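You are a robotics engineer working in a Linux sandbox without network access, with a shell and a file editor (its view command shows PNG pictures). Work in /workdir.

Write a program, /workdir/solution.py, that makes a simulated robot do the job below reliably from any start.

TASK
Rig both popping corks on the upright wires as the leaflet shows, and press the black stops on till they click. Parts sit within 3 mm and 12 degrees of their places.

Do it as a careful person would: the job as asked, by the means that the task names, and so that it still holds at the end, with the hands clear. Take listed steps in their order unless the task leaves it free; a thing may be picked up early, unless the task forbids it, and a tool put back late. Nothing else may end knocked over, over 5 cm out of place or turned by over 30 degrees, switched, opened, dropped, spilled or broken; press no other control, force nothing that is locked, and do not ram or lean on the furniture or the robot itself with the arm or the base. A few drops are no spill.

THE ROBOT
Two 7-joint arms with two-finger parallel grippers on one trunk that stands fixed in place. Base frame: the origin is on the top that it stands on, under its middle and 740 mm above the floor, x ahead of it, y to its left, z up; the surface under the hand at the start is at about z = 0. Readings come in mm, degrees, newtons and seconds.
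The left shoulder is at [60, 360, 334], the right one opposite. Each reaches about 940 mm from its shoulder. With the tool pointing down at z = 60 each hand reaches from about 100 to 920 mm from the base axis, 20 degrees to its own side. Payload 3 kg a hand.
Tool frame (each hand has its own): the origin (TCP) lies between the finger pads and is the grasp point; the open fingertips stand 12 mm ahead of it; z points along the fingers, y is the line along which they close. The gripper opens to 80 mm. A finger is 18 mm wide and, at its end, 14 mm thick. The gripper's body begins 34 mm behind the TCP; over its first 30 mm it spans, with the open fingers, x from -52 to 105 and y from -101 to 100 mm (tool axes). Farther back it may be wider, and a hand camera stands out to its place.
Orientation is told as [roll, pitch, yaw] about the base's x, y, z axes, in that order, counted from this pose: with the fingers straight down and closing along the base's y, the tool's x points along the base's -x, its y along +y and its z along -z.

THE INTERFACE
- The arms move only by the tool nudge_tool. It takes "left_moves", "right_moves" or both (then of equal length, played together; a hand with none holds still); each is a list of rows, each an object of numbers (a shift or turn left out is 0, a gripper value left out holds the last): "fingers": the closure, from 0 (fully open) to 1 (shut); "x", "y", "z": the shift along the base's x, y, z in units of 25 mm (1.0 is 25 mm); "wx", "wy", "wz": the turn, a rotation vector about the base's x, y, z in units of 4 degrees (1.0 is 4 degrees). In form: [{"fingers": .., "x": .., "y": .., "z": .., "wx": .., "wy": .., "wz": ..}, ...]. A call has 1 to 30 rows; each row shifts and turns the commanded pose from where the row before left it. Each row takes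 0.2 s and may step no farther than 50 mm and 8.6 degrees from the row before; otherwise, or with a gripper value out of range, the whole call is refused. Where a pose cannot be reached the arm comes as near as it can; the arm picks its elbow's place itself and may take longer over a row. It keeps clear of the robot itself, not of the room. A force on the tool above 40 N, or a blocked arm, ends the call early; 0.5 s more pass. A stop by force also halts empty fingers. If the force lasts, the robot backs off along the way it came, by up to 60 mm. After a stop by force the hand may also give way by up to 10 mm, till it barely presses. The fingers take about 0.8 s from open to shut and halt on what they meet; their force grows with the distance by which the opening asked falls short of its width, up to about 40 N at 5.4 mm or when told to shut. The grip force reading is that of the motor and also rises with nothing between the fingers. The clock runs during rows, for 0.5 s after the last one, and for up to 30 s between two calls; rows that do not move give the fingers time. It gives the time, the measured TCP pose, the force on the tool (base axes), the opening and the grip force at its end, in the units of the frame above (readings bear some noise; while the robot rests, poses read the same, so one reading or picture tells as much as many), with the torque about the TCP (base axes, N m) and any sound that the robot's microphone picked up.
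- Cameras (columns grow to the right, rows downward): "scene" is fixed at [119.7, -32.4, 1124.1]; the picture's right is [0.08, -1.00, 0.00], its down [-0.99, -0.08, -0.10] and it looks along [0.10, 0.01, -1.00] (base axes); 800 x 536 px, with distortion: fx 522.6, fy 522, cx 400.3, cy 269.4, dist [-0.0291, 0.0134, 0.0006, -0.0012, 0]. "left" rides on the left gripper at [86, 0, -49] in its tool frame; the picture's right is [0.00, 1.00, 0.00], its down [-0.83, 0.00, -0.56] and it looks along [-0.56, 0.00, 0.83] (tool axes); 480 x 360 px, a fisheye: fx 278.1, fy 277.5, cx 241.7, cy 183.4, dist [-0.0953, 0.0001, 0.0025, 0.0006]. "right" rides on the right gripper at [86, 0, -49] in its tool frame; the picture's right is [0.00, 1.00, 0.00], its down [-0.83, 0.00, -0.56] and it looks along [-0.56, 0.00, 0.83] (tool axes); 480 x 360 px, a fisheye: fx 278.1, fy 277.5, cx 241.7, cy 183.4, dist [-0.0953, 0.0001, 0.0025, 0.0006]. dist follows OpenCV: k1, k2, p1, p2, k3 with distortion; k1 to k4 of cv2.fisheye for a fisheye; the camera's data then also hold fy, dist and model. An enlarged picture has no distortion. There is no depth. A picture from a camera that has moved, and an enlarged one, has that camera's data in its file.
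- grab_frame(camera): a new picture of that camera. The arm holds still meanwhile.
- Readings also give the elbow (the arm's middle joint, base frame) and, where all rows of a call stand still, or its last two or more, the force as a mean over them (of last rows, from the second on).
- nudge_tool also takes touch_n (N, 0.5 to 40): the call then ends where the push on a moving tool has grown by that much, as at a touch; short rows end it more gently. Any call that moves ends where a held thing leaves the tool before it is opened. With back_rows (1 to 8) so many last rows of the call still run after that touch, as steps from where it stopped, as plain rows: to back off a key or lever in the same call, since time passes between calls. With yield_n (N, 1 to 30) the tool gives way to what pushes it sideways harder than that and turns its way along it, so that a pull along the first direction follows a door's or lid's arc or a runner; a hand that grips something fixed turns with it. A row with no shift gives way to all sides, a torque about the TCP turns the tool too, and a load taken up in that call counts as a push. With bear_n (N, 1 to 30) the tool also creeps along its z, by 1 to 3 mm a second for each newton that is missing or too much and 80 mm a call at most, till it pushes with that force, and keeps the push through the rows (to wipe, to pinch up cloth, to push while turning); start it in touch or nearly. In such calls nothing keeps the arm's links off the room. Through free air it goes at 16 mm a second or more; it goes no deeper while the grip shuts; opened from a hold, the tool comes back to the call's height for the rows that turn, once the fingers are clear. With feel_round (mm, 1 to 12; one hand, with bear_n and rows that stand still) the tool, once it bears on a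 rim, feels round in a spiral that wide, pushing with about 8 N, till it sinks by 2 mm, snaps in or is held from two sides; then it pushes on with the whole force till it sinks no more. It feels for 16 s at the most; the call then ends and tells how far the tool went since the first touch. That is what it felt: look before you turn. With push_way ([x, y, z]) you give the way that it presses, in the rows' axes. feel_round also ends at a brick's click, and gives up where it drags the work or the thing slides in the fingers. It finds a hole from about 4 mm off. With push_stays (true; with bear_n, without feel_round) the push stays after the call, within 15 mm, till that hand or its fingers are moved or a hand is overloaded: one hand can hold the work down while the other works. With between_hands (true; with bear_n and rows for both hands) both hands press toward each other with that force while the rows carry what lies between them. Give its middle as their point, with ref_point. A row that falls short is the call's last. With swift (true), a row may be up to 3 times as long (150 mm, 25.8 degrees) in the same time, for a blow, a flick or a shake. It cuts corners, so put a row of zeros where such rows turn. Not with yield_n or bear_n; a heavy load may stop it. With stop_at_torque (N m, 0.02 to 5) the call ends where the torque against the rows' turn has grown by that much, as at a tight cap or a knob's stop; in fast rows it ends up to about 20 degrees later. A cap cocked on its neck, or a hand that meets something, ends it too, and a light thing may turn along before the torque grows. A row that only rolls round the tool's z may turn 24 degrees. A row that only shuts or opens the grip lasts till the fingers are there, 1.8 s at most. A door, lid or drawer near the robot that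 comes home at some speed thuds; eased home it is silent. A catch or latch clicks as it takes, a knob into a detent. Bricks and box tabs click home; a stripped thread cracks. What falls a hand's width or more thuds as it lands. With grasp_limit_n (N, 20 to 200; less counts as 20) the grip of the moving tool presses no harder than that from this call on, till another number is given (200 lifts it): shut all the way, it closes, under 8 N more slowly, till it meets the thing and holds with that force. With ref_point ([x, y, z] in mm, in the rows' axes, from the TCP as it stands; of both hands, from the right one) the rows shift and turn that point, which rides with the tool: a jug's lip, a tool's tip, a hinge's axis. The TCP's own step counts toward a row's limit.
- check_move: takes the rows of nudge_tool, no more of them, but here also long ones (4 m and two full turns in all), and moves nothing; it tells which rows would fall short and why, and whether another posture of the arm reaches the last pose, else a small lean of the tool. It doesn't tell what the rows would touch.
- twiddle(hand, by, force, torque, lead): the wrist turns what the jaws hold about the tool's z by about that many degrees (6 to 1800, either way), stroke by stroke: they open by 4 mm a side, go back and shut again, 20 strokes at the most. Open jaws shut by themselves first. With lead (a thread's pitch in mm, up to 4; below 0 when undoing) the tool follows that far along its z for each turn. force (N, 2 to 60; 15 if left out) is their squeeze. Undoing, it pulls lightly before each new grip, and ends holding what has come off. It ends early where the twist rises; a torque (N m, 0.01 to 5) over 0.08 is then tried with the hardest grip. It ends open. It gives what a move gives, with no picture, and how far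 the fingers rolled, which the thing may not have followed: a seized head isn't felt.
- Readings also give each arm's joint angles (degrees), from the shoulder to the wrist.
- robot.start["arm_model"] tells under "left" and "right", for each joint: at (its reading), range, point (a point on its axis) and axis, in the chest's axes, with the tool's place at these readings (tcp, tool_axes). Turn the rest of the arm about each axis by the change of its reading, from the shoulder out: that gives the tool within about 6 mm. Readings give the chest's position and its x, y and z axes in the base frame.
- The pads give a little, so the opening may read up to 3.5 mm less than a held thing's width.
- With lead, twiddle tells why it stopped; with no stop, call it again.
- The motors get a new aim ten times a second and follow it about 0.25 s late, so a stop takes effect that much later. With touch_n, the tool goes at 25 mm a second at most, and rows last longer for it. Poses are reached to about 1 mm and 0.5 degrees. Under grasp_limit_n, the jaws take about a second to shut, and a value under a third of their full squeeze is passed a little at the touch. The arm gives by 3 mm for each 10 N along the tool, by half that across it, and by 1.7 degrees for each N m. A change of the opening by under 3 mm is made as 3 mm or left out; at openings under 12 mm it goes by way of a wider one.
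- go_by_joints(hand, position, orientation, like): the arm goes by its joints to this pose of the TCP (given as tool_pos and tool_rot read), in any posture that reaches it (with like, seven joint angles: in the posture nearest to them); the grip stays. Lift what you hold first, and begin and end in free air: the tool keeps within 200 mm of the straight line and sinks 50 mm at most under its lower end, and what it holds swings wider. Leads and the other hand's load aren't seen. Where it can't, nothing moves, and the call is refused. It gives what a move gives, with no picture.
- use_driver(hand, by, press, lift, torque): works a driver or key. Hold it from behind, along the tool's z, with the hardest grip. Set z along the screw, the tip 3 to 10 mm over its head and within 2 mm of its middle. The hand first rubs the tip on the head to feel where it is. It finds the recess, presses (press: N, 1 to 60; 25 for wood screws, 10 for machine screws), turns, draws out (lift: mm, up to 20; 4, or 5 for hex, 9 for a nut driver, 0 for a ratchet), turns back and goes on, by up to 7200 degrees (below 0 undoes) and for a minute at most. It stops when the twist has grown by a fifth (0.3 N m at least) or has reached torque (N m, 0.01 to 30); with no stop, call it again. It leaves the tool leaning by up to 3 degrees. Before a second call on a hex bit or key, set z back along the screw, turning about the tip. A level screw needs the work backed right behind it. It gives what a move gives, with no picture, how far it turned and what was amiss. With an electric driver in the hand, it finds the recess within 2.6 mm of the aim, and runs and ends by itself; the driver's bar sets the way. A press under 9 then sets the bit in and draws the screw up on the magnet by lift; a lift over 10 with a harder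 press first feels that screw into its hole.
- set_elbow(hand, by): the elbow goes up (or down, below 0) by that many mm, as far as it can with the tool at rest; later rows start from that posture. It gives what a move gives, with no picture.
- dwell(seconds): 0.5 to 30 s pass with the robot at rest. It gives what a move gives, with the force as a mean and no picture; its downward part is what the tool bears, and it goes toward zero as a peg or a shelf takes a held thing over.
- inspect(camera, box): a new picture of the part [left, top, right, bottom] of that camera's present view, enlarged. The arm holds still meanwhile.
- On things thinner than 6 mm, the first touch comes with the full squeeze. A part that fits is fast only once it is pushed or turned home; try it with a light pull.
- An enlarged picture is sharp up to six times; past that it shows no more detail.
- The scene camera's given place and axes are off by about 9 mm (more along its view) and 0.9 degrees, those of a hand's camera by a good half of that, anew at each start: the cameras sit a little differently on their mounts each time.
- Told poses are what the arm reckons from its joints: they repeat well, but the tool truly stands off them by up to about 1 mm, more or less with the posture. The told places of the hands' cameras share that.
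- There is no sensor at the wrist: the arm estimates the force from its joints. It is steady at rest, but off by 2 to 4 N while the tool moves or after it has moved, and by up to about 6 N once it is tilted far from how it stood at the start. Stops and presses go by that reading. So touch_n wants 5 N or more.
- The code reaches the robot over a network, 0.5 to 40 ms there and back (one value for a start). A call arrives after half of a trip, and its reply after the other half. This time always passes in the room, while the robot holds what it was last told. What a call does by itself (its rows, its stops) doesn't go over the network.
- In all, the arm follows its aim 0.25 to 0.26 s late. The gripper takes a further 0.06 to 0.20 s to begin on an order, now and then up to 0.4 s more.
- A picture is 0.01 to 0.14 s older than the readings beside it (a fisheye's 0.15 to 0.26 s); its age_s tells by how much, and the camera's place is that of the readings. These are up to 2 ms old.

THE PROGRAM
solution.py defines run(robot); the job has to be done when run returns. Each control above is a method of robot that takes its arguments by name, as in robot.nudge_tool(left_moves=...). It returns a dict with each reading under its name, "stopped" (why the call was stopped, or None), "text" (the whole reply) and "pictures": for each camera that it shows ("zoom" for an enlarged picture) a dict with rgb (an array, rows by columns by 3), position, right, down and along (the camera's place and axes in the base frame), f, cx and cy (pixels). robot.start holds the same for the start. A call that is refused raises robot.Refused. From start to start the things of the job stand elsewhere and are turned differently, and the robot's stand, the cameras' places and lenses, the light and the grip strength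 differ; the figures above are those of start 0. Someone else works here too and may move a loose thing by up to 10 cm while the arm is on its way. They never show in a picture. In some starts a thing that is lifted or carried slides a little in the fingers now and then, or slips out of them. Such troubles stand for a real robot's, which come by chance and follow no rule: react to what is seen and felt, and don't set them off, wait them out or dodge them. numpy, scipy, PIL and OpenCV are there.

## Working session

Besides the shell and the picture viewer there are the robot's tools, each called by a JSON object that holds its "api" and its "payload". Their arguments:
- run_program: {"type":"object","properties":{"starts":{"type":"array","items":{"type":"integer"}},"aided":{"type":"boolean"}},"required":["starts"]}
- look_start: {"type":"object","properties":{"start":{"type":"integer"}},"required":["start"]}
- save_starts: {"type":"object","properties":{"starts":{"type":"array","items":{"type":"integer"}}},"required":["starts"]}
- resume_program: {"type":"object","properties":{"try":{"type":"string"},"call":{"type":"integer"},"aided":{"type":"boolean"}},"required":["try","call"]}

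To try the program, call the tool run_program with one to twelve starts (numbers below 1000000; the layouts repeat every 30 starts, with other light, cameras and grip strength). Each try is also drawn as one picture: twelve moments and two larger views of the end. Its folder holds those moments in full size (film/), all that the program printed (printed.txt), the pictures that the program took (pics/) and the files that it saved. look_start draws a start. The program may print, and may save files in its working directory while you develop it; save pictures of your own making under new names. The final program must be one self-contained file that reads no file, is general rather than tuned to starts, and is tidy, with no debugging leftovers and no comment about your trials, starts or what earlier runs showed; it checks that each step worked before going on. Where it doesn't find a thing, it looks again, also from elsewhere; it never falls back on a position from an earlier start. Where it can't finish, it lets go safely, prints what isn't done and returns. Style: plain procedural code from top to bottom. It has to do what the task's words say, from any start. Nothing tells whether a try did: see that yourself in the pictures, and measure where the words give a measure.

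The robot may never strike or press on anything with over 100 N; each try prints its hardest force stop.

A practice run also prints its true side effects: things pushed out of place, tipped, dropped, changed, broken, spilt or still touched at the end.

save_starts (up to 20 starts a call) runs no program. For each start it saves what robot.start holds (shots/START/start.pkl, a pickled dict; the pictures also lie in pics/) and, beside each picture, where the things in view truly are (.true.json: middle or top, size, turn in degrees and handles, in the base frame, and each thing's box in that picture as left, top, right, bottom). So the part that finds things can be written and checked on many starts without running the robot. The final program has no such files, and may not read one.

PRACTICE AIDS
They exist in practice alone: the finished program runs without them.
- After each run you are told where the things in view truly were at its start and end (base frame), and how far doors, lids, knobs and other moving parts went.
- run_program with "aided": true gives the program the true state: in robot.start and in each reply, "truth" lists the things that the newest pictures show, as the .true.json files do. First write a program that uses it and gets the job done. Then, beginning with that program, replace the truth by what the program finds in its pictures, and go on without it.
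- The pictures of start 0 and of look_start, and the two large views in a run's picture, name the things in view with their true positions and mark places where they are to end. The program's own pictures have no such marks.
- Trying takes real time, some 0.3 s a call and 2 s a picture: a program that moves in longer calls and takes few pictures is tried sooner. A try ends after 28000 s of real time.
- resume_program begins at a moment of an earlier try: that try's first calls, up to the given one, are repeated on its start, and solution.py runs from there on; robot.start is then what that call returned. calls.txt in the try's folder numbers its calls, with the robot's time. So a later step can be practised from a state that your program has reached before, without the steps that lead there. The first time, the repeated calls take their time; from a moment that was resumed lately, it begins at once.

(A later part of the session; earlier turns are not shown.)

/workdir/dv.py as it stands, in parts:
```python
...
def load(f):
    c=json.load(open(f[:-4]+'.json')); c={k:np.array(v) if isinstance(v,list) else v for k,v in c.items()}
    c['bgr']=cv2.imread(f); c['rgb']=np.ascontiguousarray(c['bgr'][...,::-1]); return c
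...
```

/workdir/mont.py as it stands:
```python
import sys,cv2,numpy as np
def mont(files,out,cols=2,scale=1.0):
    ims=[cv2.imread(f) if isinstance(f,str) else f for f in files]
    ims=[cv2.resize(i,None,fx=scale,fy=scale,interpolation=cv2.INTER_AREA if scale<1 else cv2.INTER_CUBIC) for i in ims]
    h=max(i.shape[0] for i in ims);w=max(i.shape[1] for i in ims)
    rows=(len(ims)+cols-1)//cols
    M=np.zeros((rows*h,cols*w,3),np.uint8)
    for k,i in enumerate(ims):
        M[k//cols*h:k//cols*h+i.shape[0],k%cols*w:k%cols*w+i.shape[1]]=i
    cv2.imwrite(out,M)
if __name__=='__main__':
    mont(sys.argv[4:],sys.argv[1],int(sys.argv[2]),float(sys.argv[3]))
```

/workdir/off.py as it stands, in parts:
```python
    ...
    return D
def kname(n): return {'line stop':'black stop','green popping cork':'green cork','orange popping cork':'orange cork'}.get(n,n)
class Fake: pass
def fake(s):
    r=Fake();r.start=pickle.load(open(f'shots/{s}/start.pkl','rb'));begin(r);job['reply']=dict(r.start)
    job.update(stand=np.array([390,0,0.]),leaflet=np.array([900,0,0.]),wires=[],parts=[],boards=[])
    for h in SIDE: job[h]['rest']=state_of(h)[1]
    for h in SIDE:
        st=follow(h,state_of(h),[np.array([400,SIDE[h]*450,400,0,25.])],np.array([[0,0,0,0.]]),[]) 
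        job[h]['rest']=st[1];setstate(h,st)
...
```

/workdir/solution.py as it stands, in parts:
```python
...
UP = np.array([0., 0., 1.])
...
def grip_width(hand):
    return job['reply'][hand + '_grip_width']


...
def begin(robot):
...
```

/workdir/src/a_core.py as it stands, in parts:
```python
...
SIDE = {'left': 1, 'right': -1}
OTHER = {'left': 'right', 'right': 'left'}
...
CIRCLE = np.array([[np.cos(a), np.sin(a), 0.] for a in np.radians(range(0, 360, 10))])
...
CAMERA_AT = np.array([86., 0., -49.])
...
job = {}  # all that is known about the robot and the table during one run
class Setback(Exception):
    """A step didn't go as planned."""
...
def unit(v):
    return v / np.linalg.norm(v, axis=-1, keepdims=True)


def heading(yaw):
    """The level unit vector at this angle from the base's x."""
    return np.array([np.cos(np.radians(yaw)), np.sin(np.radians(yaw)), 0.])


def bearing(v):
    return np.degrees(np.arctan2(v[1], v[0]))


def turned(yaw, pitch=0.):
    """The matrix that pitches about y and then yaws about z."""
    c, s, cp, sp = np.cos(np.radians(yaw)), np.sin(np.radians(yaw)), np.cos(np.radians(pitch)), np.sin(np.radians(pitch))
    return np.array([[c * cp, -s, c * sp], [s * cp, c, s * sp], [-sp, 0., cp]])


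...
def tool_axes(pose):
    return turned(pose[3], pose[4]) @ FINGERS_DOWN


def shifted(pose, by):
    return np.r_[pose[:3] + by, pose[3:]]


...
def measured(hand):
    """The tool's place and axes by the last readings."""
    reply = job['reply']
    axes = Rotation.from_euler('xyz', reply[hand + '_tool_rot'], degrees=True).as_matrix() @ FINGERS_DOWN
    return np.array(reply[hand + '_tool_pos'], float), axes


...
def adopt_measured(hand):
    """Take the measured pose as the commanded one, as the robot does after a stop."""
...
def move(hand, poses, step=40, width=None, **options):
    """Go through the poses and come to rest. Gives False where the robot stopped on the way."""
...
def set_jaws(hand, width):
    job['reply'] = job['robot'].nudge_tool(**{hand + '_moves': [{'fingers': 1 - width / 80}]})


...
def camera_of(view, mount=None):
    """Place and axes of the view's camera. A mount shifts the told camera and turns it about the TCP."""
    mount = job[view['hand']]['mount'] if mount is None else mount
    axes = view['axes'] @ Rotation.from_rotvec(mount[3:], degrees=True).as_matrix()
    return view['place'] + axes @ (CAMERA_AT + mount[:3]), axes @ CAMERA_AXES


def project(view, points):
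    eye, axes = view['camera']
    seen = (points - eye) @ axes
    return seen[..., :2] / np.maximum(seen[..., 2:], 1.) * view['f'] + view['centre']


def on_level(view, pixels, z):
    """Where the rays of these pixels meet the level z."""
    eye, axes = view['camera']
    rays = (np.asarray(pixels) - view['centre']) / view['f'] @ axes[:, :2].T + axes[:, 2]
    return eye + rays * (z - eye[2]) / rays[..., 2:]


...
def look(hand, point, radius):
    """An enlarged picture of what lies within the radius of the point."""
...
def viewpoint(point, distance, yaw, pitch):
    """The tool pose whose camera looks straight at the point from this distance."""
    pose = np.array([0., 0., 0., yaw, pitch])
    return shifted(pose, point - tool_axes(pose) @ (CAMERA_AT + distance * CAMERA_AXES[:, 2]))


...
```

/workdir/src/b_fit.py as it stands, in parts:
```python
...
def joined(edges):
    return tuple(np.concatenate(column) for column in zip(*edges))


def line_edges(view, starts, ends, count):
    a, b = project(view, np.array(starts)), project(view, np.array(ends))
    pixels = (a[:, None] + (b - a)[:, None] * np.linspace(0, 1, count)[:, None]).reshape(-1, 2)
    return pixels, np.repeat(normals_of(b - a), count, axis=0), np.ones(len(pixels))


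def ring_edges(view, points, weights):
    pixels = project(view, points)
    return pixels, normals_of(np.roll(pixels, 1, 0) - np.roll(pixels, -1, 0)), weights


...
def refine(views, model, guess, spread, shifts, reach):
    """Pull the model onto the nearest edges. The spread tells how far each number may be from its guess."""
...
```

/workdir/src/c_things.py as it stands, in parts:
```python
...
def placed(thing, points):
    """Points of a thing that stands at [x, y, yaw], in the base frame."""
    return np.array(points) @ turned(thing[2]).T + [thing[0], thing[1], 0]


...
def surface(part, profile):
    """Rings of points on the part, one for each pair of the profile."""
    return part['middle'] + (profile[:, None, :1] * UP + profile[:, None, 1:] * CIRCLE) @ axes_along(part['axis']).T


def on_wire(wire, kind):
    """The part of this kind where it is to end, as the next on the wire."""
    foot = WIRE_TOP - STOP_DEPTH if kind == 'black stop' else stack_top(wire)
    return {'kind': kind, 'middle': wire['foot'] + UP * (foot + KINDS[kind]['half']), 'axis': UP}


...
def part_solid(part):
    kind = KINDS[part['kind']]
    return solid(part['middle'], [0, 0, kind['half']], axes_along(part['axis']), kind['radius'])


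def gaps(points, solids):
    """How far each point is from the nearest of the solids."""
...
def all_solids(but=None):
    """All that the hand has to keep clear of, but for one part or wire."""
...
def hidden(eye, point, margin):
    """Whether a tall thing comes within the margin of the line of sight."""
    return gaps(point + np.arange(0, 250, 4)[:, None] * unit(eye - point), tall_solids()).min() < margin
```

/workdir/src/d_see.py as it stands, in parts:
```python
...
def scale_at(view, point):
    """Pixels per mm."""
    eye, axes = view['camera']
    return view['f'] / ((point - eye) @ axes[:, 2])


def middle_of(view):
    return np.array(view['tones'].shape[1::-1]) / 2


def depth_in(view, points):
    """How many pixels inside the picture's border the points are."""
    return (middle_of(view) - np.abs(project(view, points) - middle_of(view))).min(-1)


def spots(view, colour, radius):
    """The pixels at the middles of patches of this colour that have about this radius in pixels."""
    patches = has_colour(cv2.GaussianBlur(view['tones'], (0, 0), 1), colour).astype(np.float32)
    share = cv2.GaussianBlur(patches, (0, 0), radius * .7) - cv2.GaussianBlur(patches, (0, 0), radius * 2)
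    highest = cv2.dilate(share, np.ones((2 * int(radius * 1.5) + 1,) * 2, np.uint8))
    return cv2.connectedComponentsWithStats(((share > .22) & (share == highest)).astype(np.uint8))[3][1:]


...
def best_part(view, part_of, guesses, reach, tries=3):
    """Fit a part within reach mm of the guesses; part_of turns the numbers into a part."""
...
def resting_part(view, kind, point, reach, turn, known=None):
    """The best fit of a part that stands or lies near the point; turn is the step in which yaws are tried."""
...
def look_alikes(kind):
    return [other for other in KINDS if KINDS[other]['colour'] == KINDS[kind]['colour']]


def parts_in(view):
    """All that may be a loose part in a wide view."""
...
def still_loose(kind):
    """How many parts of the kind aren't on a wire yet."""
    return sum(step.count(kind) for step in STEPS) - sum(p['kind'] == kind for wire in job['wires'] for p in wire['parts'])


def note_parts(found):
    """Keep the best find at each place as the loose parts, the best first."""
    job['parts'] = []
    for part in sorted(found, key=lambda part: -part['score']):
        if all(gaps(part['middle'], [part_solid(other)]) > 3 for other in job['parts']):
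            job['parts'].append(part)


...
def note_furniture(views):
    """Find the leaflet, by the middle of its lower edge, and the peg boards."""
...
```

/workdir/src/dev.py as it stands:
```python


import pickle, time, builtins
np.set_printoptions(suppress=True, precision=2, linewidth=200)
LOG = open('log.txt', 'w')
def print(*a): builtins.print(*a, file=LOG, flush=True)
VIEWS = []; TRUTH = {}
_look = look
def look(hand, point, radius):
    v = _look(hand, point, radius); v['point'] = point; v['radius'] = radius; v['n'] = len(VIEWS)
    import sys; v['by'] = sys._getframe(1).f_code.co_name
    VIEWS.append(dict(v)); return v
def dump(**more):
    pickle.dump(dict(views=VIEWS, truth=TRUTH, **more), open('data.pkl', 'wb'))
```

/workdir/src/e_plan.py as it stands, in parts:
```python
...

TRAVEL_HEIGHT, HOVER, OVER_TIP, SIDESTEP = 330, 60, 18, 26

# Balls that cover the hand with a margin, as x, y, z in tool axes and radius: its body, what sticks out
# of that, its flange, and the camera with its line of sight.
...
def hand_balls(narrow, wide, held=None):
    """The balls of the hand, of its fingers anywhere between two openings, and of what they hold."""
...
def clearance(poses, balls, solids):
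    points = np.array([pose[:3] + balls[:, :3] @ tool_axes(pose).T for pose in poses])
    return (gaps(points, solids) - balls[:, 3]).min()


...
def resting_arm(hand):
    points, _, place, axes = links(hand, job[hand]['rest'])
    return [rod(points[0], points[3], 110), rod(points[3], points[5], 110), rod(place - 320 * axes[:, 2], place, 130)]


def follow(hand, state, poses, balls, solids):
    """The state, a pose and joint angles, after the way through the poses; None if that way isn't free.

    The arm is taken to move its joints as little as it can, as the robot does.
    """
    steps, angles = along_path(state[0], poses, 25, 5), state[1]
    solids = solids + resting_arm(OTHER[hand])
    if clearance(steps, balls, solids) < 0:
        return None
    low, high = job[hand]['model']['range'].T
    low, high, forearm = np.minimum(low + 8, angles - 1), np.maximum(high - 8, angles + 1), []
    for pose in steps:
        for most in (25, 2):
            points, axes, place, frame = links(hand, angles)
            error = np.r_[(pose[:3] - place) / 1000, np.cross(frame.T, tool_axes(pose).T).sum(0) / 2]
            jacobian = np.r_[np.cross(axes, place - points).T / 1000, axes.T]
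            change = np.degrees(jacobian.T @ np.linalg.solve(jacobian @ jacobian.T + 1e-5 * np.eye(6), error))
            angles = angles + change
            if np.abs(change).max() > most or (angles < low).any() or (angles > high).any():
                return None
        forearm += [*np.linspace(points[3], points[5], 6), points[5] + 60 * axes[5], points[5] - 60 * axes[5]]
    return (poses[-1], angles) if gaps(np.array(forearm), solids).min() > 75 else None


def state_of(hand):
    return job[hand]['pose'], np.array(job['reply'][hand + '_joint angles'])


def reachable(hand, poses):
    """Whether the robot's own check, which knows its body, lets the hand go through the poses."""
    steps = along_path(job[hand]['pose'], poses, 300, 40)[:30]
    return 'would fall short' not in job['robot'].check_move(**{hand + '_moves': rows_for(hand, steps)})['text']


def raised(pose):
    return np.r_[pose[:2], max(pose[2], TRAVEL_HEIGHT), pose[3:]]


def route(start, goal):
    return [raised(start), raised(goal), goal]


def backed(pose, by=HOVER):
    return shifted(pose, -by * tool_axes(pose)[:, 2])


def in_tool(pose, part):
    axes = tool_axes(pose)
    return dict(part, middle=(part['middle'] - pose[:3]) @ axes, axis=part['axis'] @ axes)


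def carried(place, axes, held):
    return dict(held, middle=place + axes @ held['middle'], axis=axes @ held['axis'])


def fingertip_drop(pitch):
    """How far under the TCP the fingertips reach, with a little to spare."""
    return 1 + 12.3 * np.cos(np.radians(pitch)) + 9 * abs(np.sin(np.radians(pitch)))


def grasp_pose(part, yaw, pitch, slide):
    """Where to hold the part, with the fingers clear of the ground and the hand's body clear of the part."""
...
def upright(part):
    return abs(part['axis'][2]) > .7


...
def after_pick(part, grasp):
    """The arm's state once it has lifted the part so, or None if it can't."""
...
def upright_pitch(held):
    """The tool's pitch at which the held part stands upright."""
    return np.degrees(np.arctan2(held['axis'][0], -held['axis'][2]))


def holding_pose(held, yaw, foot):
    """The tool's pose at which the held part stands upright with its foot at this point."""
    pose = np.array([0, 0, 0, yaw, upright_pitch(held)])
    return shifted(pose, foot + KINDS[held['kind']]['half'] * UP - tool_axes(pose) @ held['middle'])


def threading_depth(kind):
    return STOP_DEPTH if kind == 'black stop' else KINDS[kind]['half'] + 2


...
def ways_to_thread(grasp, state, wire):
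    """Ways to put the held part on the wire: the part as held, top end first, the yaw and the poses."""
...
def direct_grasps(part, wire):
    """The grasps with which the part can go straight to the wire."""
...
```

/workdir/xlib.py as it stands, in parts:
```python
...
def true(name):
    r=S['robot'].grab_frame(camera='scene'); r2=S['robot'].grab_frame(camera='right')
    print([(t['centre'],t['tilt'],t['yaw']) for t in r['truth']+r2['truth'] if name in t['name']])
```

```bash
cd /workdir && cat > t11.py <<'E'
exec(open('off.py').read())
import inspect
src=open('src/e_plan.py').read().replace("            if np.abs(change).max() > most or (angles < low).any() or (angles > high).any():\n                return None","            if np.abs(change).max() > most or (angles < low).any() or (angles > high).any():\n                print('fail',pose,angles,change);return None").replace("    return (poses[-1], angles) if gaps","    print('fore',gaps(np.array(forearm), solids).min())\n    return (poses[-1], angles) if gaps")
exec(src)
fake(0)
job['stand']=np.array([390,-10,0.]);job['leaflet']=np.array([540,0,0.]);job['wires']=[{'foot':f,'parts':[]} for f in placed(job['stand'],WIRES_ON_STAND)]
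for h in SIDE:
  for p,d in ((0,180),(-15,180),(15,0),(30,0)):
    part=dict(kind='black stop',middle=np.array([250,-150,6.3]),axis=heading(d));pose=grasp_pose(part,0,p,0)
    g=dict(hand=h,pose=pose,width=12.6,opening=24,held=in_tool(pose,part))
    print(h,p,after_pick(part,g))
E
OMP_NUM_THREADS=1 python t11.py
```

```text
fore 361.4841180705229
fore 479.68751162275225
fore 111.92563028978864
fore 69.30491002502576
left 0 None
fail [ 237.47 -150.    283.3     0.    -15.  ] [-16.81  -5.5   90.28 127.64 -11.87  48.62  81.24] [-4.04  0.78  4.02 -0.19 -1.33  0.27  0.93]
left -15 None
fore 92.353840508486
fore 65.9879943161225
left 15 None
fore 64.18228005641576
left 30 None
fail [ 253.   -150.    283.33    0.      0.  ] [ 23.52 -51.54  24.64 166.42  21.23  64.04  29.84] [ 0.47  1.36  1.23  2.73  1.25 -4.03 -0.12]
right 0 None
fail [ 260.69 -192.86  340.      0.     -9.29] [ 21.35 -66.67  20.   167.37  14.52  70.2   26.94] [ 2.67 -2.17  4.12  1.59  2.5  -2.12  3.66]
right -15 None
fail [ 262.53 -150.    166.56    0.     15.  ] [ 21.12 -22.63  23.35 166.57  25.23  48.8   22.84] [-0.05  4.11  0.91  1.15  0.8  -5.22 -0.6 ]
right 15 None
fore 117.16200260459684
fore 117.16112853611943
right 30 (array([ 277., -150.,  330.,    0.,   30.]), array([ 18.83, -28.5 ,  13.07, 144.95,  20.17,  90.26,  24.06]))
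```

```bash
cd /workdir && python - <<'E'
import re
p='src/e_plan.py';s=open(p).read()
s=s.replace("rod(points[0], points[3], 110), rod(points[3], points[5], 110), rod(place - 320 * axes[:, 2], place, 130)","rod(points[0], points[3], 90), rod(points[3], points[5], 90), rod(place - 320 * axes[:, 2], place, 120)")
s=s.replace("np.minimum(low + 8, angles - 1), np.maximum(high - 8, angles + 1)","np.minimum(low + JOINT_MARGINS, angles - 1), np.maximum(high - JOINT_MARGINS, angles + 1)")
s=s.replace("TRAVEL_HEIGHT, HOVER, OVER_TIP, SIDESTEP = 330, 60, 18, 26\n","TRAVEL_HEIGHT, HOVER, OVER_TIP, SIDESTEP = 330, 60, 18, 26\nJOINT_MARGINS = np.array([8, 8, 8, 4, 8, 8, 8])\n")
s=s.replace("points[5] + 60 * axes[5], points[5] - 60 * axes[5]]","points[5] + 45 * axes[5], points[5] - 45 * axes[5]]")
s=s.replace("""    return STOP_DEPTH if kind == 'black stop' else KINDS[kind]['half'] + 2""","""    \"\"\"How far the part is led down the wire: the stop to its seat, the others till the tip is past the fingers.\"\"\"
    return STOP_DEPTH if kind == 'black stop' else KINDS[kind]['half'] + KINDS[kind]['grip'] + 12""")
open(p,'w').write(s)
E
cat > src/f_setup.py <<'E'


# ---------------------------------------------------------------- getting about

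def go(hand, poses, **options):
    if not move(hand, poses, **options):
        raise Setback(f"the {hand} arm was stopped on its way ({job['reply']['stopped']})")


def settle(hand, pose, point=np.zeros(3)):
    """Go to the pose and trim it till this point, in tool axes, truly is where the pose would put it."""
    goal = pose[:3] + tool_axes(pose) @ point
    for _ in range(3):
        go(hand, [pose], step=10, touch_n=15)
        place, axes = measured(hand)
        miss = goal - place - axes @ point
        if np.linalg.norm(miss) < .4:
            break
        pose = shifted(pose, miss)


def parking_pose(hand):
    return np.array([400., SIDE[hand] * 450, 400, 0, 25])


def park(hand):
    """Take the hand out of the way, with the arm in the posture that it first had there."""
    arm, goal = job[hand], parking_pose(hand)
    if np.abs(arm['pose'] - goal).max() > 3:
        poses = route(arm['pose'], goal)
        go(hand, poses if reachable(hand, poses) else poses[:1])
    angles = state_of(hand)[1]
    if np.abs(arm.setdefault('rest', angles) - angles).max() > 12:
        go(hand, [np.r_[arm['pose'][:2], goal[2], arm['pose'][3:]]])
        job['reply'] = job['robot'].go_by_joints(
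            hand=hand, position=goal[:3].tolist(), orientation=[0, goal[4], 0], like=arm['rest'].tolist())
        arm['pose'] = goal
        adopt_measured(hand)


def travel(hand, goal):
    """Take the empty hand to the pose by a free way. Gives False, and stays, where there is none."""
    poses = route(job[hand]['pose'], goal)
    if not follow(hand, state_of(hand), poses, hand_balls(0, 80), all_solids()):
        return False
    park(OTHER[hand])
    if not reachable(hand, poses):
        return False
    go(hand, poses, width=80)
    return True


def vantages(point, distance, pitches):
    """Take one hand after the other to places with a clear view of the point, and give that hand each time."""
    def cost(way):
        hand, pitch, yaw = way
        return (abs(yaw) + 50 * pitches.index(pitch) - np.clip(SIDE[hand] * point[1], -300, 150) * .5
                - 30 * (np.abs(job[hand]['pose'] - parking_pose(hand)).max() > 3))

    for hand, pitch, yaw in sorted(itertools.product(SIDE, pitches, (0, 45, -45, 90, -90)), key=cost):
        pose = viewpoint(point, distance, yaw, pitch)
        eye = pose[:3] + tool_axes(pose) @ CAMERA_AT
        if not hidden(eye, point + 25 * unit(eye - point), 12) and travel(hand, pose):
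            yield hand


# ---------------------------------------------------------------- getting to know the cameras and the table

# Edges of a finger's pad, in tool axes and from its gripping face.
PAD_LINES = np.array([[(8.7, 9.4, -7.5), (8.7, 9.4, 4.5)], [(8.7, 1, -8.7), (8.7, 8, -8.7)], [(8, 8.2, -8.7), (-8, 8.2, -8.7)],
                      [(-8.7, 1, -8.7), (-8.7, 8, -8.7)], [(8.7, 2, 6.55), (8.7, 12, 6.55)]])
TABLE_TONES = np.array([-.19, -.12])


def with_mount(view, mount):
    return dict(view, camera=camera_of(view, mount))


def pad_edges(view, shift):
    lines = PAD_LINES + [0, view['width'] / 2, 0]
    lines = view['place'] + np.concatenate([lines, lines * [1, -1, 1]]) @ view['axes'].T
    return line_edges(with_mount(view, np.r_[shift, 0, 0, 0]), lines[:, 0], lines[:, 1], 10)


def dot_edges(view, stand):
    return joined([ring_edges(view, dot + 8 * CIRCLE, np.ones(len(CIRCLE))) for dot in placed(stand, DOTS_ON_STAND)])


def learn_camera_place(hand):
    """Find where the camera sits by the finger pads in its picture, at two openings."""
    views = []
    for width in (46, 20):
        set_jaws(hand, width)
        views.append(look(hand, measured(hand)[0], 20 + width / 2))
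    set_jaws(hand, 80)
    score, shift = fit(views, pad_edges, [(unit(CAMERA_AT) * back, [8, 8, 8]) for back in range(-16, 17, 2)], 55)[0]
    print('pads', hand, score, shift)
    job[hand]['mount'][:3] = refine(views, pad_edges, shift, np.full(3, 3.), np.zeros((2, 2)), 4)


def learn_camera_turn(hand):
    """Find how the camera is turned, and the stand's exact place, by the two dots seen from several sides."""
    middle, side, seen = placed(job['stand'], DOTS_ON_STAND).mean(0), SIDE[hand], []
    park(OTHER[hand])
    for aside, yaw, pitch in ((-100, 0, 26), (160, 0, 26), (0, -90, 34), (0, -90, 10)):
        go(hand, [viewpoint(middle + [0, side * aside, 0], 440, side * yaw, pitch)])
        view = look(hand, middle, 80)
        score, stand = fit([view], dot_edges, [(job['stand'], [20, 20, 3])], 25 * scale_at(view, middle))[0]
        print('dots', hand, score, stand)
        if score > .5:
            seen.append((view, project(view, placed(stand, DOTS_ON_STAND))))

    def misses(numbers):
        mount, dots = np.r_[job[hand]['mount'][:3], numbers[:3]], placed(numbers[3:], DOTS_ON_STAND)
        return np.r_[np.ravel([(project(with_mount(view, mount), dots) - pixels) * 400 / view['f'] for view, pixels in seen]),
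                     numbers[:3] * .4]

    if len(seen) < 2:
        raise Setback(f"the {hand} camera didn't make out the stand")
    numbers = least_squares(misses, np.r_[0, 0, 0, job['stand']]).x
    print('turn', hand, numbers, misses(numbers).std())
    job[hand]['mount'][3:], job['stand'] = numbers[:3], numbers[3:]


def learn_cast(hand, views):
    """Set the camera's colours by the table, the coolest large thing that it sees."""
    views = [view for view in views if view['hand'] == hand]
    tones = np.concatenate([view['tones'][::8, ::8, :2].reshape(-1, 2) for view in views])
    job[hand]['cast'][:2] = np.median(tones[tones.sum(1) < np.percentile(tones.sum(1), 50)], axis=0) - TABLE_TONES
    for view in views:
        view['tones'] -= job[hand]['cast']


def survey(wider):
    """Pictures of the table from above, tile by tile; the wider survey looks from between the first one's places."""
    views = []
    for hand in SIDE:
        park(OTHER[hand])
        park(hand)
        for row, y in enumerate(range(450 + 90 * wider, -1, -180)):
            for x in range(160 - 90 * wider, 611, 180)[::(-1) ** row]:
                tile = np.array([x, SIDE[hand] * y, 0.])
                pose = viewpoint(tile, 480, 0, 34 + (340 - x) / 9)
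                if reachable(hand, [pose]):
                    go(hand, [pose], width=80)
                    views.append(look(hand, tile, 140))
    return views


def find_stand(views):
    """The stand's [x, y, yaw], by its orange and its green dot; None if they aren't there."""
    orange, green = ([on_level(view, pixel, STAND_TOP) for view in views
                      for pixel in spots(view, colour, 8 * scale_at(view, on_level(view, middle_of(view), STAND_TOP)))]
                     for colour in ('orange', 'green'))
    best = (.55, None)
    for left, right in itertools.product(orange, green):
        if abs(np.linalg.norm(left - right) - 100) < 12:
            yaw = bearing(left - right) - 90
            guess = np.r_[((left + right) / 2 - turned(yaw) @ DOTS_ON_STAND.mean(0))[:2], yaw]
            for view in views:
                if depth_in(view, placed(guess, DOTS_ON_STAND)).min() > 15:
                    found = fit([dict(view)], dot_edges, [(guess, [10, 10, 6])], 16)[0]
                    print('stand?', found)
                    best = max(best, found, key=lambda entry: entry[0])
    return best[1]


def note_survey(views):
    for view in views:
        view['camera'] = camera_of(view)
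    note_furniture(views)
    note_parts([part for view in views for part in parts_in(dict(view))])


def set_up():
    for hand in SIDE:
        park(hand)
        learn_camera_place(hand)
    views = survey(False)
    for hand in SIDE:
        learn_cast(hand, views)
    job['stand'] = find_stand(views)
    if job['stand'] is None:
        job['stand'] = find_stand(survey(True))
    if job['stand'] is None:
        raise Setback("the stand wasn't found")
    for hand in ('right', 'left'):
        learn_camera_turn(hand)
    job['wires'] = [{'foot': foot, 'parts': []} for foot in placed(job['stand'], WIRES_ON_STAND)]
    note_survey(views)
E
cat tab.py; python - <<'E'
import json
print(json.load(open('/workdir/shots/3/pics/000_scene.true.json')) if 0 else '')
import glob;f=sorted(glob.glob('/workdir/shots/3/**/*',recursive=True));print(f)
print(open([g for g in f if 'true' in g][-1]).read()[:900])
E
```

```text
import json,pickle
for s in range(30):
    d={}
    for c in ['scene','left','right']:
        for t in json.load(open(f'shots/{s}/pics/000_{c}.true.json'))['things']:
            d[(t['name'],tuple(t['centre']))]=t
    st=pickle.load(open(f'shots/{s}/start.pkl','rb'))
    print('==',s,st['left_tool_pos'],st['right_tool_pos'],st['pictures']['scene']['position'], len(d))
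    print('  '+'; '.join(f"{k[0]} {[int(x) for x in k[1]]} {[int(x) for x in t['size']]} y{t['yaw']:.0f} t{t['tilt']:.0f}" for k,t in sorted(d.items())))

['/workdir/shots/3/pics', '/workdir/shots/3/pics/000_left.json', '/workdir/shots/3/pics/000_left.png', '/workdir/shots/3/pics/000_left.true.json', '/workdir/shots/3/pics/000_right.json', '/workdir/shots/3/pics/000_right.png', '/workdir/shots/3/pics/000_right.true.json', '/workdir/shots/3/pics/000_scene.json', '/workdir/shots/3/pics/000_scene.png', '/workdir/shots/3/pics/000_scene.true.json', '/workdir/shots/3/start.pkl']
{"time_s": 0.0, "things": [{"name": "egg weight", "centre": [429.0, 395.0, 21.0], "size": [15.0, 15.0, 22.0], "yaw": -125.0, "tilt": 0, "foot_top_z": [10.0, 32.0], "box": [184, 480, 201, 504]}, {"name": "brass bead", "centre": [208.0, -178.0, 7.0], "size": [14.0, 14.0, 13.0], "yaw": 67.0, "tilt": 0, "foot_top_z": [0.0, 13.0], "box": [459, 329, 466, 337]}, {"name": "orange popping cork", "centre": [515.0, -168.0, 43.0], "size": [40.0, 38.0, 66.0], "yaw": -92.0, "tilt": 0, "foot_top_z": [10.0, 76.0], "box": [292, 284, 313, 323]}, {"name": "red bead", "centre": [318.0, -260.0, 6.0], "size": [14.0, 14.0, 14.0], "yaw": -85.0, "tilt": 90, "foot_top_z": [-3.0, 16.0], "box": [409, 311, 417, 318]}, {"name": "brass bead", "centre": [345.0, 231.0, 17.0], "size": [14.0, 14.0, 13.0], "yaw": -119.0, "tilt": 0, "foot_top_z": [10.0, 23.0], "box": [311, 423, 323, 437]}, {"name": "green popping cork", "ce
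```

```bash
cd /workdir && cat > src/g_act.py <<'E'


# ---------------------------------------------------------------- picking a part up

def forget(part):
    job['parts'] = [other for other in job['parts'] if other is not part]


def glance_at(part):
    """Look anew at the part and around it. Gives the part as it is now, or None if it isn't there."""
    forget(part)
    for hand in itertools.islice(vantages(part['middle'], 420, (14, 54, 34, 0)), 2):
        around = parts_in(look(hand, part['middle'], 140))
        note_parts(job['parts'] + [other for other in around if gaps(other['middle'], [part_solid(part)]) > 3])
        view = look(hand, part['middle'], 50)
        seen = max((resting_part(view, kind, part['middle'], 15, 15, part) for kind in look_alikes(part['kind'])),
                   key=lambda found: found['score'])
        print('glance', hand, part, seen)
        if seen['score'] > SURE_MATCH:
            job['parts'] = [seen] + [other for other in job['parts'] if gaps(other['middle'], [part_solid(seen)]) > 3]
            return seen
    return None


def loose_part(kind, wire):
    """The loose part of this kind that lies handiest for the wire, freshly seen."""
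    for wider in (None, False, True):
        if wider is not None:
            note_survey(survey(wider))
        for _ in range(6):
            known = sorted((part for part in job['parts'] if part['kind'] == kind), key=lambda part: -part['score'])
            if not known:
                break
            aside = wire['foot'] - placed(job['stand'], [0, 0, 0])
            part = max(known[:still_loose(kind)], key=lambda part: part['middle'] @ aside)
            part = part if part.pop('just_seen', False) else glance_at(part)
            if part and part['kind'] == kind:
                return part
    raise Missing(f"no loose {kind} was found")


def pick(part, grasp):
    """Take the part with the grasp, fitted to a close look at it, and lift it."""
    hand, pose, kind = grasp['hand'], grasp['pose'], KINDS[part['kind']]
    job['tried'].append(pose)
    go(hand, route(job[hand]['pose'], backed(pose)), width=grasp['opening'])
    seen = resting_part(look(hand, part['middle'], 22 + kind['half']), part['kind'], part['middle'], 8, 15, part)
    print('hover', seen)
    forget(part)
    if seen['score'] < LEAST_MATCH:
        job['parts'].append(dict(part, score=LEAST_MATCH))
        raise Setback(f"the {part['kind']} is no longer in its place")
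    if kind['either_way'] and seen['axis'] @ part['axis'] < 0:
        seen['axis'] = -seen['axis']
    job['parts'].append(seen)
    turn = 0 if upright(seen) else (bearing(seen['axis']) - bearing(part['axis']) + 180) % 360 - 180
    pose = grasp_pose(seen, pose[3] + turn, pose[4], grasp['slide'])
    if seen['axis'] @ part['axis'] < .9 or clearance([pose], hand_balls(grasp['width'], grasp['opening']), all_solids(seen)) < -1:
        seen['just_seen'] = True
        raise Setback(f"the {part['kind']} lies otherwise than it seemed")
    settle(hand, backed(pose, 25))
    move(hand, [backed(job[hand]['pose'], -25)], step=5, touch_n=8)
    place, axes = measured(hand)
    print('approach', place - pose[:3], job['reply']['stopped'])
    if np.linalg.norm(place - pose[:3]) > 3.5:
        raise Setback(f"the fingers met something on their way to the {part['kind']}")
    set_jaws(hand, 0)
    print('grip', grip_width(hand), job['reply'][hand + '_force'])
    if abs(grip_width(hand) + 1 - grasp['width']) > 3.5:
        raise Setback(f"the {part['kind']} isn't between the fingers")
    forget(seen)
    job['grasp'] = dict(grasp, held=in_tool(np.r_[place, pose[3:]], seen))
    carry([backed(pose), raised(backed(pose))])


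def holds():
    """Whether the part that was picked is still in the fingers."""
    return job['grasp'] is not None and grip_width(job['grasp']['hand']) > job['grasp']['width'] / 2


def carry(poses):
    go(job['grasp']['hand'], poses)
    if not holds():
        raise Setback('the part slipped out of the fingers')


def see_held(held):
    """How the part sits in the fingers now."""
    def part_of(numbers):
        return carried(view['place'], view['axes'], dict(held, middle=numbers[:3], axis=turned(0, numbers[3]) @ unit(np.array([0, numbers[4], 1]))))

    hand, half = job['grasp']['hand'], KINDS[held['kind']]['half']
    view = look(hand, carried(*measured(hand), held)['middle'], half + 14)
    pitch = np.degrees(np.arctan2(held['axis'][0], held['axis'][2]))
    guesses = [([held['middle'][0], 0, held['middle'][2], pitch + turn, 0], [2, .2, 2, 8, .02]) for turn in (0, -15, 15, -30, 30)]
    seen = best_part(view, part_of, guesses, 6)
    seen = dict(seen, middle=(seen['middle'] - view['place']) @ view['axes'], axis=seen['axis'] @ view['axes'])
    print('held', held, seen)
    return seen if seen['score'] > LEAST_MATCH else held


def set_down(wire):
    """Put the held part on a free spot of the table, if it can be so that it can then go straight to the wire."""
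    grasp = job['grasp']
    hand, held, pitch = grasp['hand'], grasp['held'], grasp['pose'][4]
    profile, solids = KINDS[held['kind']]['profile'], all_solids()
    height = max(.5 - surface(carried(0, tool_axes([0, 0, 0, 0, pitch]), held), profile)[..., 2].min(), fingertip_drop(pitch))
    places = [np.array([x, y, 60.]) for x in range(150, 600, 25) for y in range(-450, 451, 25)]
    places = [place for place in places if gaps(place, solids) > 59 and gaps(place - 45 * UP, solids[:1]) > 0]
    raise Setback('set_down')


# ---------------------------------------------------------------- threading

def wire_edges(view, tip):
    aside = WIRE_RADIUS * unit(np.cross(tip - view['camera'][0], UP))
    return line_edges(view, [tip + side * aside - 2 * UP for side in (1, -1)], [tip + side * aside - 20 * UP for side in (1, -1)], 15)


def sight_wire(wire, sights):
    """Where the wire's tip is, by pictures from the two poses."""
    tip, views = wire['foot'] + WIRE_TOP * UP, []
    for pose in sights:
        carry([pose])
        views.append(look(job['grasp']['hand'], tip - 6 * UP, 22))
    score, seen = fit(views, wire_edges, [(tip, [3, 3, .01])], 4 * scale_at(views[0], tip))[0]
    print('wire', score, seen - tip)
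    return seen if score > LEAST_MATCH else tip


def thread(wire):
    """Put the held part on the wire and let go of it."""
    grasp = job['grasp']
    hand, kind = grasp['hand'], KINDS[grasp['held']['kind']]
    way = next((way for way in ways_to_thread(grasp, state_of(hand), wire) if reachable(hand, way[2])), None)
    if way is None:
        raise Setback("the wire can't be reached with the part held so")
    held, yaw, poses = way
    print('way', yaw, upright_pitch(held))
    carry(poses[:3])
    held = see_held(held)
    tip, depth = sight_wire(wire, poses[2:4]), threading_depth(held['kind'])
    foot = held['middle'] - kind['half'] * held['axis']
    carry([holding_pose(held, yaw, tip + OVER_TIP * UP)])
    settle(hand, holding_pose(held, yaw, tip + 5 * UP), foot)
    look(hand, tip, 25)
    move(hand, [shifted(job[hand]['pose'], -(5 + depth) * UP)], step=5, touch_n=8)
    place, axes = measured(hand)
    print('down', place + axes @ foot - tip, job['reply']['stopped'], job['reply'][hand + '_force'], job['reply'].get('heard'))
    look(hand, tip, 25)
    if held['kind'] == 'black stop':
        for _ in range(3):
            move(hand, [shifted(job[hand]['pose'], -8 * UP)], step=2, touch_n=12)
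            place, axes = measured(hand)
            print('press', place + axes @ foot - tip, job['reply']['stopped'], job['reply'][hand + '_force'], job['reply'].get('heard'))
            look(hand, tip, 25)
            if job['reply'].get('heard'):
                break
    let_go(hand)


def let_go(hand):
    """Open the fingers a little and take them up and away."""
    set_jaws(hand, min(grip_width(hand) + 14, 80))
    print('let go', job['reply'].get('heard'))
    job['grasp'] = None
    go(hand, [raised(job[hand]['pose'])])


def sits_on(wire, kind):
    """The part of this kind if it is seen in its place as the next on the wire, else None."""
    due = on_wire(wire, kind)
    for hand in itertools.islice(vantages(due['middle'], 360, (0, -10, 14)), 2):
        seen = best_part(look(hand, due['middle'], 50), lambda middle: dict(due, middle=middle), [(due['middle'], [1, 1, 4])], 6)
        print('sits', kind, seen['score'], seen['middle'] - due['middle'])
        if seen['score'] > LEAST_MATCH:
            return seen
    return None


def rig(wire, kind):
    part = loose_part(kind, wire)
    for grasp in direct_grasps(part, wire):
        park(OTHER[grasp['hand']])
        if reachable(grasp['hand'], route(job[grasp['hand']]['pose'], backed(grasp['pose'])) + [grasp['pose']]):
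            break
    else:
        raise Setback('no direct grasp')
    print('grasp', grasp)
    pick(part, grasp)
    thread(wire)
    sits_on(wire, kind)
    wire['parts'].append(on_wire(wire, kind))
    park(grasp['hand'])


SURE_MATCH = .6


class Missing(Exception):
    """Something that the job needs wasn't found."""


def run(robot):
    begin(robot)
    job.update(tried=[], grasp=None)
    set_up()
    print(job['stand'], job['leaflet'], job['boards'], *job['parts'], sep='\n')
    for step in STEPS:
        for wire, kind in zip(job['wires'], step):
            print('=====', kind)
            rig(wire, kind)
E
cat > src/z_dev.py <<'E'


import pickle, time, builtins, sys, os, traceback, copy
np.set_printoptions(suppress=True, precision=2, linewidth=200)
LOG = open('log.txt', 'w'); T0 = time.time(); COUNT = [0]
def short(a):
    if isinstance(a, float): return '%.2f' % a
    if isinstance(a, dict): return '{' + ' '.join(short(v) for k, v in a.items()) + '}'
    if isinstance(a, (tuple, list)): return '(' + ' '.join(map(short, a)) + ')'
    return str(a)
def print(*a, **k): builtins.print('[%d v%d]' % (time.time() - T0, COUNT[0] - 1), *map(short, a), file=LOG, flush=True, **k)
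_look = look
os.makedirs('views', exist_ok=True)
def look(hand, point, radius):
    v = _look(hand, point, radius)
    d = {k: x for k, x in v.items() if k != 'tones'}
    d.update(point=point, radius=radius, by=sys._getframe(1).f_code.co_name, cast=job[hand]['cast'].copy(), mount=job[hand]['mount'].copy(), rgb=LAST['rgb'],
             job=copy.deepcopy({k: x for k, x in job.items() if k not in ('robot', 'reply')}), angles={h: job['reply'][h + '_joint angles'] for h in SIDE})
    pickle.dump(d, open('views/%03d.pkl' % COUNT[0], 'wb')); COUNT[0] += 1
    return v
LAST = {}
_tones_of = tones_of
def tones_of(rgb, cast):
    LAST['rgb'] = rgb; return _tones_of(rgb, cast)
_run = run
def run(robot):
    try: _run(robot)
    except Exception: print(traceback.format_exc())
    print('END', job['reply']['clock'])
E
rm src/dev.py; cat src/*.py > solution.py; python -c "import ast;ast.parse(open('solution.py').read())"
```

```text
(no output)
```

{"api": "run_program", "payload": {"starts": [0]}}

```text
start 0: the program ran to its end; ended at 190 s after 229 calls; force stops 0; side effects: none; picture: runs/011_start0/film.png
truly, at the start (base frame, mm): egg weight middle [254.0, 246.0, 11.0], turned -106.0 degrees; brass bead middle [362.0, -431.0, 7.0], turned 117.0 degrees; orange popping cork middle [546.0, -227.0, 33.0], turned 45.0 degrees; red bead middle [165.0, -229.0, 7.0], turned 94.0 degrees; egg weight middle [514.0, 166.0, 11.0], turned 99.0 degrees; brass bead middle [330.0, -109.0, 7.0], turned -175.0 degrees; green popping cork middle [137.0, 75.0, 33.0], turned 79.0 degrees; blue bead middle [205.0, 235.0, 7.0], turned 49.0 degrees; line stop middle [249.0, 18.0, 7.0], turned 19.0 degrees; line stop middle [520.0, -141.0, 7.0], turned 87.0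 degrees; cork peg board middle [380.0, 225.0, 9.0], turned -90.0 degrees; cork leaflet middle [669.0, 81.0, 133.0], turned -85.0 degrees; bead peg board middle [380.0, -245.0, 9.0], turned -90.0 degrees
truly, at the end (base frame, mm): egg weight middle [390.0, 40.0, 61.0], turned -106.0 degrees; brass bead middle [362.0, -431.0, 7.0], turned 117.0 degrees; orange popping cork middle [546.0, -227.0, 33.0], turned 45.0 degrees; red bead middle [165.0, -229.0, 7.0], turned 94.0 degrees; egg weight middle [514.0, 166.0, 11.0], turned 99.0 degrees; brass bead middle [330.0, -109.0, 7.0], turned -175.0 degrees; green popping cork middle [137.0, 75.0, 33.0], turned 79.0 degrees; blue bead middle [205.0, 235.0, 7.0], turned 49.0 degrees; line stop middle [249.0, 18.0, 7.0], turned 19.0 degrees; line stop middle [520.0, -141.0, 7.0], turned 87.0 degrees; cork peg board middle [380.0, 225.0, 9.0], turned -90.0 degrees; cork leaflet middle [669.0, 81.0, 133.0], turned -85.0 degrees; bead peg board middle [380.0, -245.0, 9.0], turned -90.0 degrees
```

```bash
cd /workdir && cat runs/011_start0/log.txt | cut -c1-260; tail -25 runs/011_start0/calls.txt
```

```text
[4 v1] pads left 0.84 [ -0.55  -1.58 -13.92]
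[9 v3] pads right 0.76 [-9.2   0.75  7.21]
[93 v53] stand? (1.02 [387.12  -9.28  -0.11])
[93 v53] stand? (1.02 [388.26  -9.97  -0.22])
[93 v53] stand? (1.01 [394.73 -10.1   -0.52])
[93 v53] stand? (0.98 [395.85 -11.47  -0.22])
[93 v53] stand? (1.02 [387.12  -9.27  -0.11])
[93 v53] stand? (1.02 [388.25  -9.95  -0.22])
[93 v53] stand? (1.01 [394.73 -10.1   -0.52])
[93 v53] stand? (0.98 [395.85 -11.46  -0.22])
[93 v53] stand? (0.59 [393.24  -5.52   6.99])
[93 v53] stand? (0.57 [391.71  -7.72   3.8 ])
[93 v53] stand? (0.59 [400.47  -6.81   6.22])
[93 v53] stand? (0.57 [387.84  -8.75   8.69])
[94 v53] stand? (0.58 [392.86  -5.77   6.53])
[94 v53] stand? (0.70 [385.8   -9.16   2.56])
[94 v53] stand? (0.59 [400.4   -6.86   6.13])
[94 v53] stand? (0.65 [393.17 -10.56   2.84])
[94 v53] stand? (0.57 [390.52  -7.1    3.8 ])
[94 v53] stand? (0.57 [391.6   -7.79   3.67])
[94 v53] stand? (0.57 [398.07  -8.15   3.36])
[94 v53] stand? (0.67 [393.28 -10.61   2.71])
[94 v53] stand? (0.58 [392.85  -5.8    6.53])
[94 v53] stand? (0.57 [391.59  -7.82   3.7 ])
[94 v53] stand? (0.59 [400.39  -6.87   6.12])
[94 v53] stand? (0.65 [393.2  -10.57   2.81])
[94 v53] stand? (1.02 [387.14  -9.29  -0.14])
[94 v53] stand? (1.02 [388.3   -9.98  -0.29])
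[94 v53] stand? (1.01 [394.73 -10.11  -0.53])
[94 v53] stand? (0.98 [395.86 -11.49  -0.24])
[94 v53] stand? (1.02 [387.15  -9.28  -0.14])
[94 v53] stand? (1.02 [388.29  -9.96  -0.26])
[94 v53] stand? (1.01 [394.73 -10.11  -0.52])
[94 v53] stand? (0.98 [395.85 -11.46  -0.23])
[94 v53] stand? (0.58 [392.9   -5.76   6.57])
[94 v53] stand? (0.57 [391.62  -7.8    3.73])
[94 v53] stand? (0.59 [400.42  -6.86   6.15])
[94 v53] stand? (0.65 [393.15 -10.55   2.85])
[94 v53] stand? (0.57 [390.5   -7.07   3.83])
[94 v53] stand? (0.57 [391.59  -7.83   3.68])
[94 v53] stand? (0.57 [398.06  -8.13   3.4 ])
[94 v53] stand? (0.66 [393.27 -10.62   2.72])
[94 v53] stand? (1.02 [386.94  -9.21   0.13])
[94 v53] stand? (1.02 [388.1   -9.88  -0.03])
[94 v53] stand? (1.01 [394.43  -9.97  -0.16])
[94 v53] stand? (0.67 [393.32 -10.62   2.67])
[94 v53] stand? (0.72 [384.85  -8.7    2.47])
[94 v53] stand? (0.71 [385.84  -9.17   2.52])
[94 v53] stand? (0.57 [398.06  -8.15   3.4 ])
[94 v53] stand? (0.67 [393.28 -10.61   2.7 ])
[94 v53] stand? (0.69 [384.83  -9.8   -2.85])
[94 v53] stand? (0.68 [385.82 -10.64  -3.15])
[94 v53] stand? (0.68 [392.32 -10.78  -3.25])
[94 v53] stand? (0.62 [393.25 -12.3   -3.32])
[94 v53] stand? (0.70 [384.85  -9.79  -2.83])
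[94 v53] stand? (0.68 [385.83 -10.63  -3.13])
[94 v53] stand? (0.69 [392.38 -10.77  -3.18])
[94 v53] stand? (0.96 [395.99 -11.56  -0.39])
[94 v53] stand? (1.02 [387.12  -9.28  -0.09])
[94 v53] stand? (1.02 [388.24  -9.95  -0.19])
[94 v53] stand? (1.01 [394.71 -10.09  -0.49])
[94 v53] stand? (0.98 [395.85 -11.46  -0.22])
[94 v53] stand? (1.02 [387.11  -9.25  -0.09])
[94 v53] stand? (1.02 [388.26  -9.96  -0.22])
[94 v53] stand? (1.01 [394.73 -10.1   -0.52])
[94 v53] stand? (0.98 [395.87 -11.46  -0.23])
[94 v53] stand? (1.02 [387.15  -9.29  -0.14])
[94 v53] stand? (1.02 [388.31  -9.99  -0.28])
[94 v53] stand? (1.01 [394.74 -10.11  -0.53])
[94 v53] stand? (0.98 [395.86 -11.48  -0.23])
[94 v53] stand? (1.02 [387.11  -9.27  -0.09])
[94 v53] stand? (1.02 [388.27  -9.96  -0.23])
[94 v53] stand? (1.01 [394.73 -10.11  -0.52])
[94 v53] stand? (0.98 [395.85 -11.47  -0.23])
[94 v53] stand? (0.58 [393.07 -12.93  -7.18])
[94 v53] stand? (0.67 [385.75 -10.68  -3.23])
[94 v53] stand? (0.58 [400.38 -13.44  -7.23])
[94 v53] stand? (0.58 [393.01 -12.89  -7.1 ])
[94 v53] stand? (0.67 [385.76 -10.68  -3.23])
[94 v53] stand? (0.58 [400.3  -13.38  -7.12])
[94 v53] stand? (1.02 [387.18  -9.28  -0.16])
[94 v53] stand? (1.02 [388.33  -9.99  -0.29])
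[94 v53] stand? (1.01 [394.73 -10.11  -0.53])
[94 v53] stand? (1.02 [387.18  -9.29  -0.17])
[94 v53] stand? (1.02 [388.32 -10.    -0.3 ])
[94 v53] stand? (1.01 [394.75 -10.13  -0.53])
[94 v53] stand? (1.02 [387.17  -9.28  -0.18])
[94 v53] stand? (1.02 [388.31  -9.99  -0.31])
[94 v53] stand? (1.01 [394.75 -10.11  -0.54])
[94 v53] stand? (1.02 [387.18  -9.29  -0.16])
[94 v53] stand? (1.02 [388.31  -9.99  -0.3 ])
[94 v53] stand? (1.01 [394.75 -10.14  -0.54])
[97 v54] dots right 1.01 [393.77 -11.34  -0.38]
[98 v55] dots right 1.01 [396.48 -10.01  -0.47]
[101 v56] dots right 1.01 [390.57  -4.22  -0.51]
[102 v57] dots right 0.99 [390.17  -4.55  -0.47]
[102 v57] turn right [  0.17   0.84  -0.59 389.6   -9.55   0.13] 0.38
[107 v58] dots left 1.01 [388.39  -8.44  -0.17]
[109 v59] dots left 1.02 [387.3  -10.34  -0.24]
[111 v60] dots left 1.01 [390.53  -8.31  -0.12]
[112 v61] dots left 1.02 [390.85  -8.57  -0.12]
[113 v61] turn left [  0.22  -0.3   -0.14 389.81 -10.26   0.06] 0.42
[124 v61]
[389.81 -10.26   0.06]
[576.11  69.39   5.  ]
([380. 224.   0.] [ 380. -244.    1.])
{orange cork [ 548.2  -226.27   32.97] [-0. -0.  1.] 1.43}
{green cork [135.52  74.39  32.94] [0. 0. 1.] 1.24}
{brass bead [ 329.61 -109.04    6.3 ] [-0. -0.  1.] 1.23}
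{brass bead [ 362.33 -430.36    6.3 ] [ 0. -0.  1.] 1.22}
{blue bead [205.13 234.82   6.98] [0. 0. 1.] 1.17}
{red bead [ 164.71 -228.87    7.  ] [ 0. -0.  1.] 1.17}
{egg weight [254.03 245.38  11.01] [0. 0. 1.] 1.13}
{egg weight [515.03 165.26  11.  ] [ 0. -0.  1.] 0.83}
{black stop [247.34  17.11   6.31] [ 0.94  0.33 -0.03] 0.82}
{egg weight [ 518.87 -140.49    7.23] [-0.02  1.   -0.01] 0.76}
[124 v61] ===== egg weight
[132 v63] glance left {egg weight [254.03 245.38  11.01] [0. 0. 1.] 1.13} {egg weight [253.28 245.42  11.02] [ 0. -0.  1.] 0.69}
[133 v63] grasp {left [253.28 245.42  16.21 -15.    40.  ] 0 14.60 26.06 {egg weight [-3.33  0.    3.97] [ 0.64  0.   -0.77] 0.69} 6.15}
[136 v64] hover {egg weight [256.35 244.78  11.16] [-0.  0.  1.] 0.77}
[139 v64] approach [-0.25 -0.68 -0.01] None
[140 v64] grip 14.00 (-0.20 -1.40 0.20)
[143 v64] way -15 40.00
[147 v65] held {egg weight [-3.29  0.72  3.81] [ 0.64 -0.   -0.77] 0.77} {egg weight [-0.18  0.02  0.53] [ 0.63 -0.   -0.78] 0.77}
[150 v67] wire 0.10 [-5.5   1.66  0.  ]
[158 v68] down [  1.26  -0.28 -23.12] None (1.70 0.30 1.70) None
[159 v69] let go thud
[162 v70] sits egg weight 0.91 [-0.25 -0.    3.42]
[164 v70] ===== egg weight
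[167 v72] glance left {egg weight [515.03 165.26  11.  ] [ 0. -0.  1.] 0.83} {egg weight [515.18 166.16  11.03] [-0. -0.  1.] 0.69}
[168 v72] grasp {left [515.18 166.16  13.3  -15.     0.  ] 0 14.60 26.06 {egg weight [0.   0.   2.27] [ 0. -0. -1.] 0.69} -5.85}
[170 v73] hover {egg weight [518.44 165.05  11.09] [-0.  0.  1.] 0.35}
[170 v73] Traceback (most recent call last):
  File "solution.py", line 1234, in run
    try: _run(robot)
         ~~~~^^^^^^^
  File "solution.py", line 1207, in run
    rig(wire, kind)
    ~~~^^^^^^^^^^^^
  File "solution.py", line 1185, in rig
    pick(part, grasp)
    ~~~~^^^^^^^^^^^^^
  File "solution.py", line 1047, in pick
    raise Setback(f"the {part['kind']} is no longer in its place")
<run_path>.Setback: the egg weight is no longer in its place

[170 v73] END 190.20
205 165.2 s nudge_tool
206 165.2 s inspect
207 166.6 s nudge_tool
208 166.6 s inspect
209 167.7 s nudge_tool
210 169.1 s nudge_tool
211 170.2 s nudge_tool
212 171.4 s nudge_tool
213 171.4 s inspect
214 173.5 s nudge_tool
215 173.5 s inspect
216 174.4 s nudge_tool
217 176.1 s nudge_tool
218 176.1 s check_move
219 179.2 s nudge_tool
220 179.2 s inspect
221 179.3 s check_move
222 182.8 s nudge_tool
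223 182.8 s check_move
224 185.7 s nudge_tool
225 185.7 s inspect
226 186.1 s inspect
227 186.5 s check_move
228 190.2 s nudge_tool
229 190.2 s inspect
```

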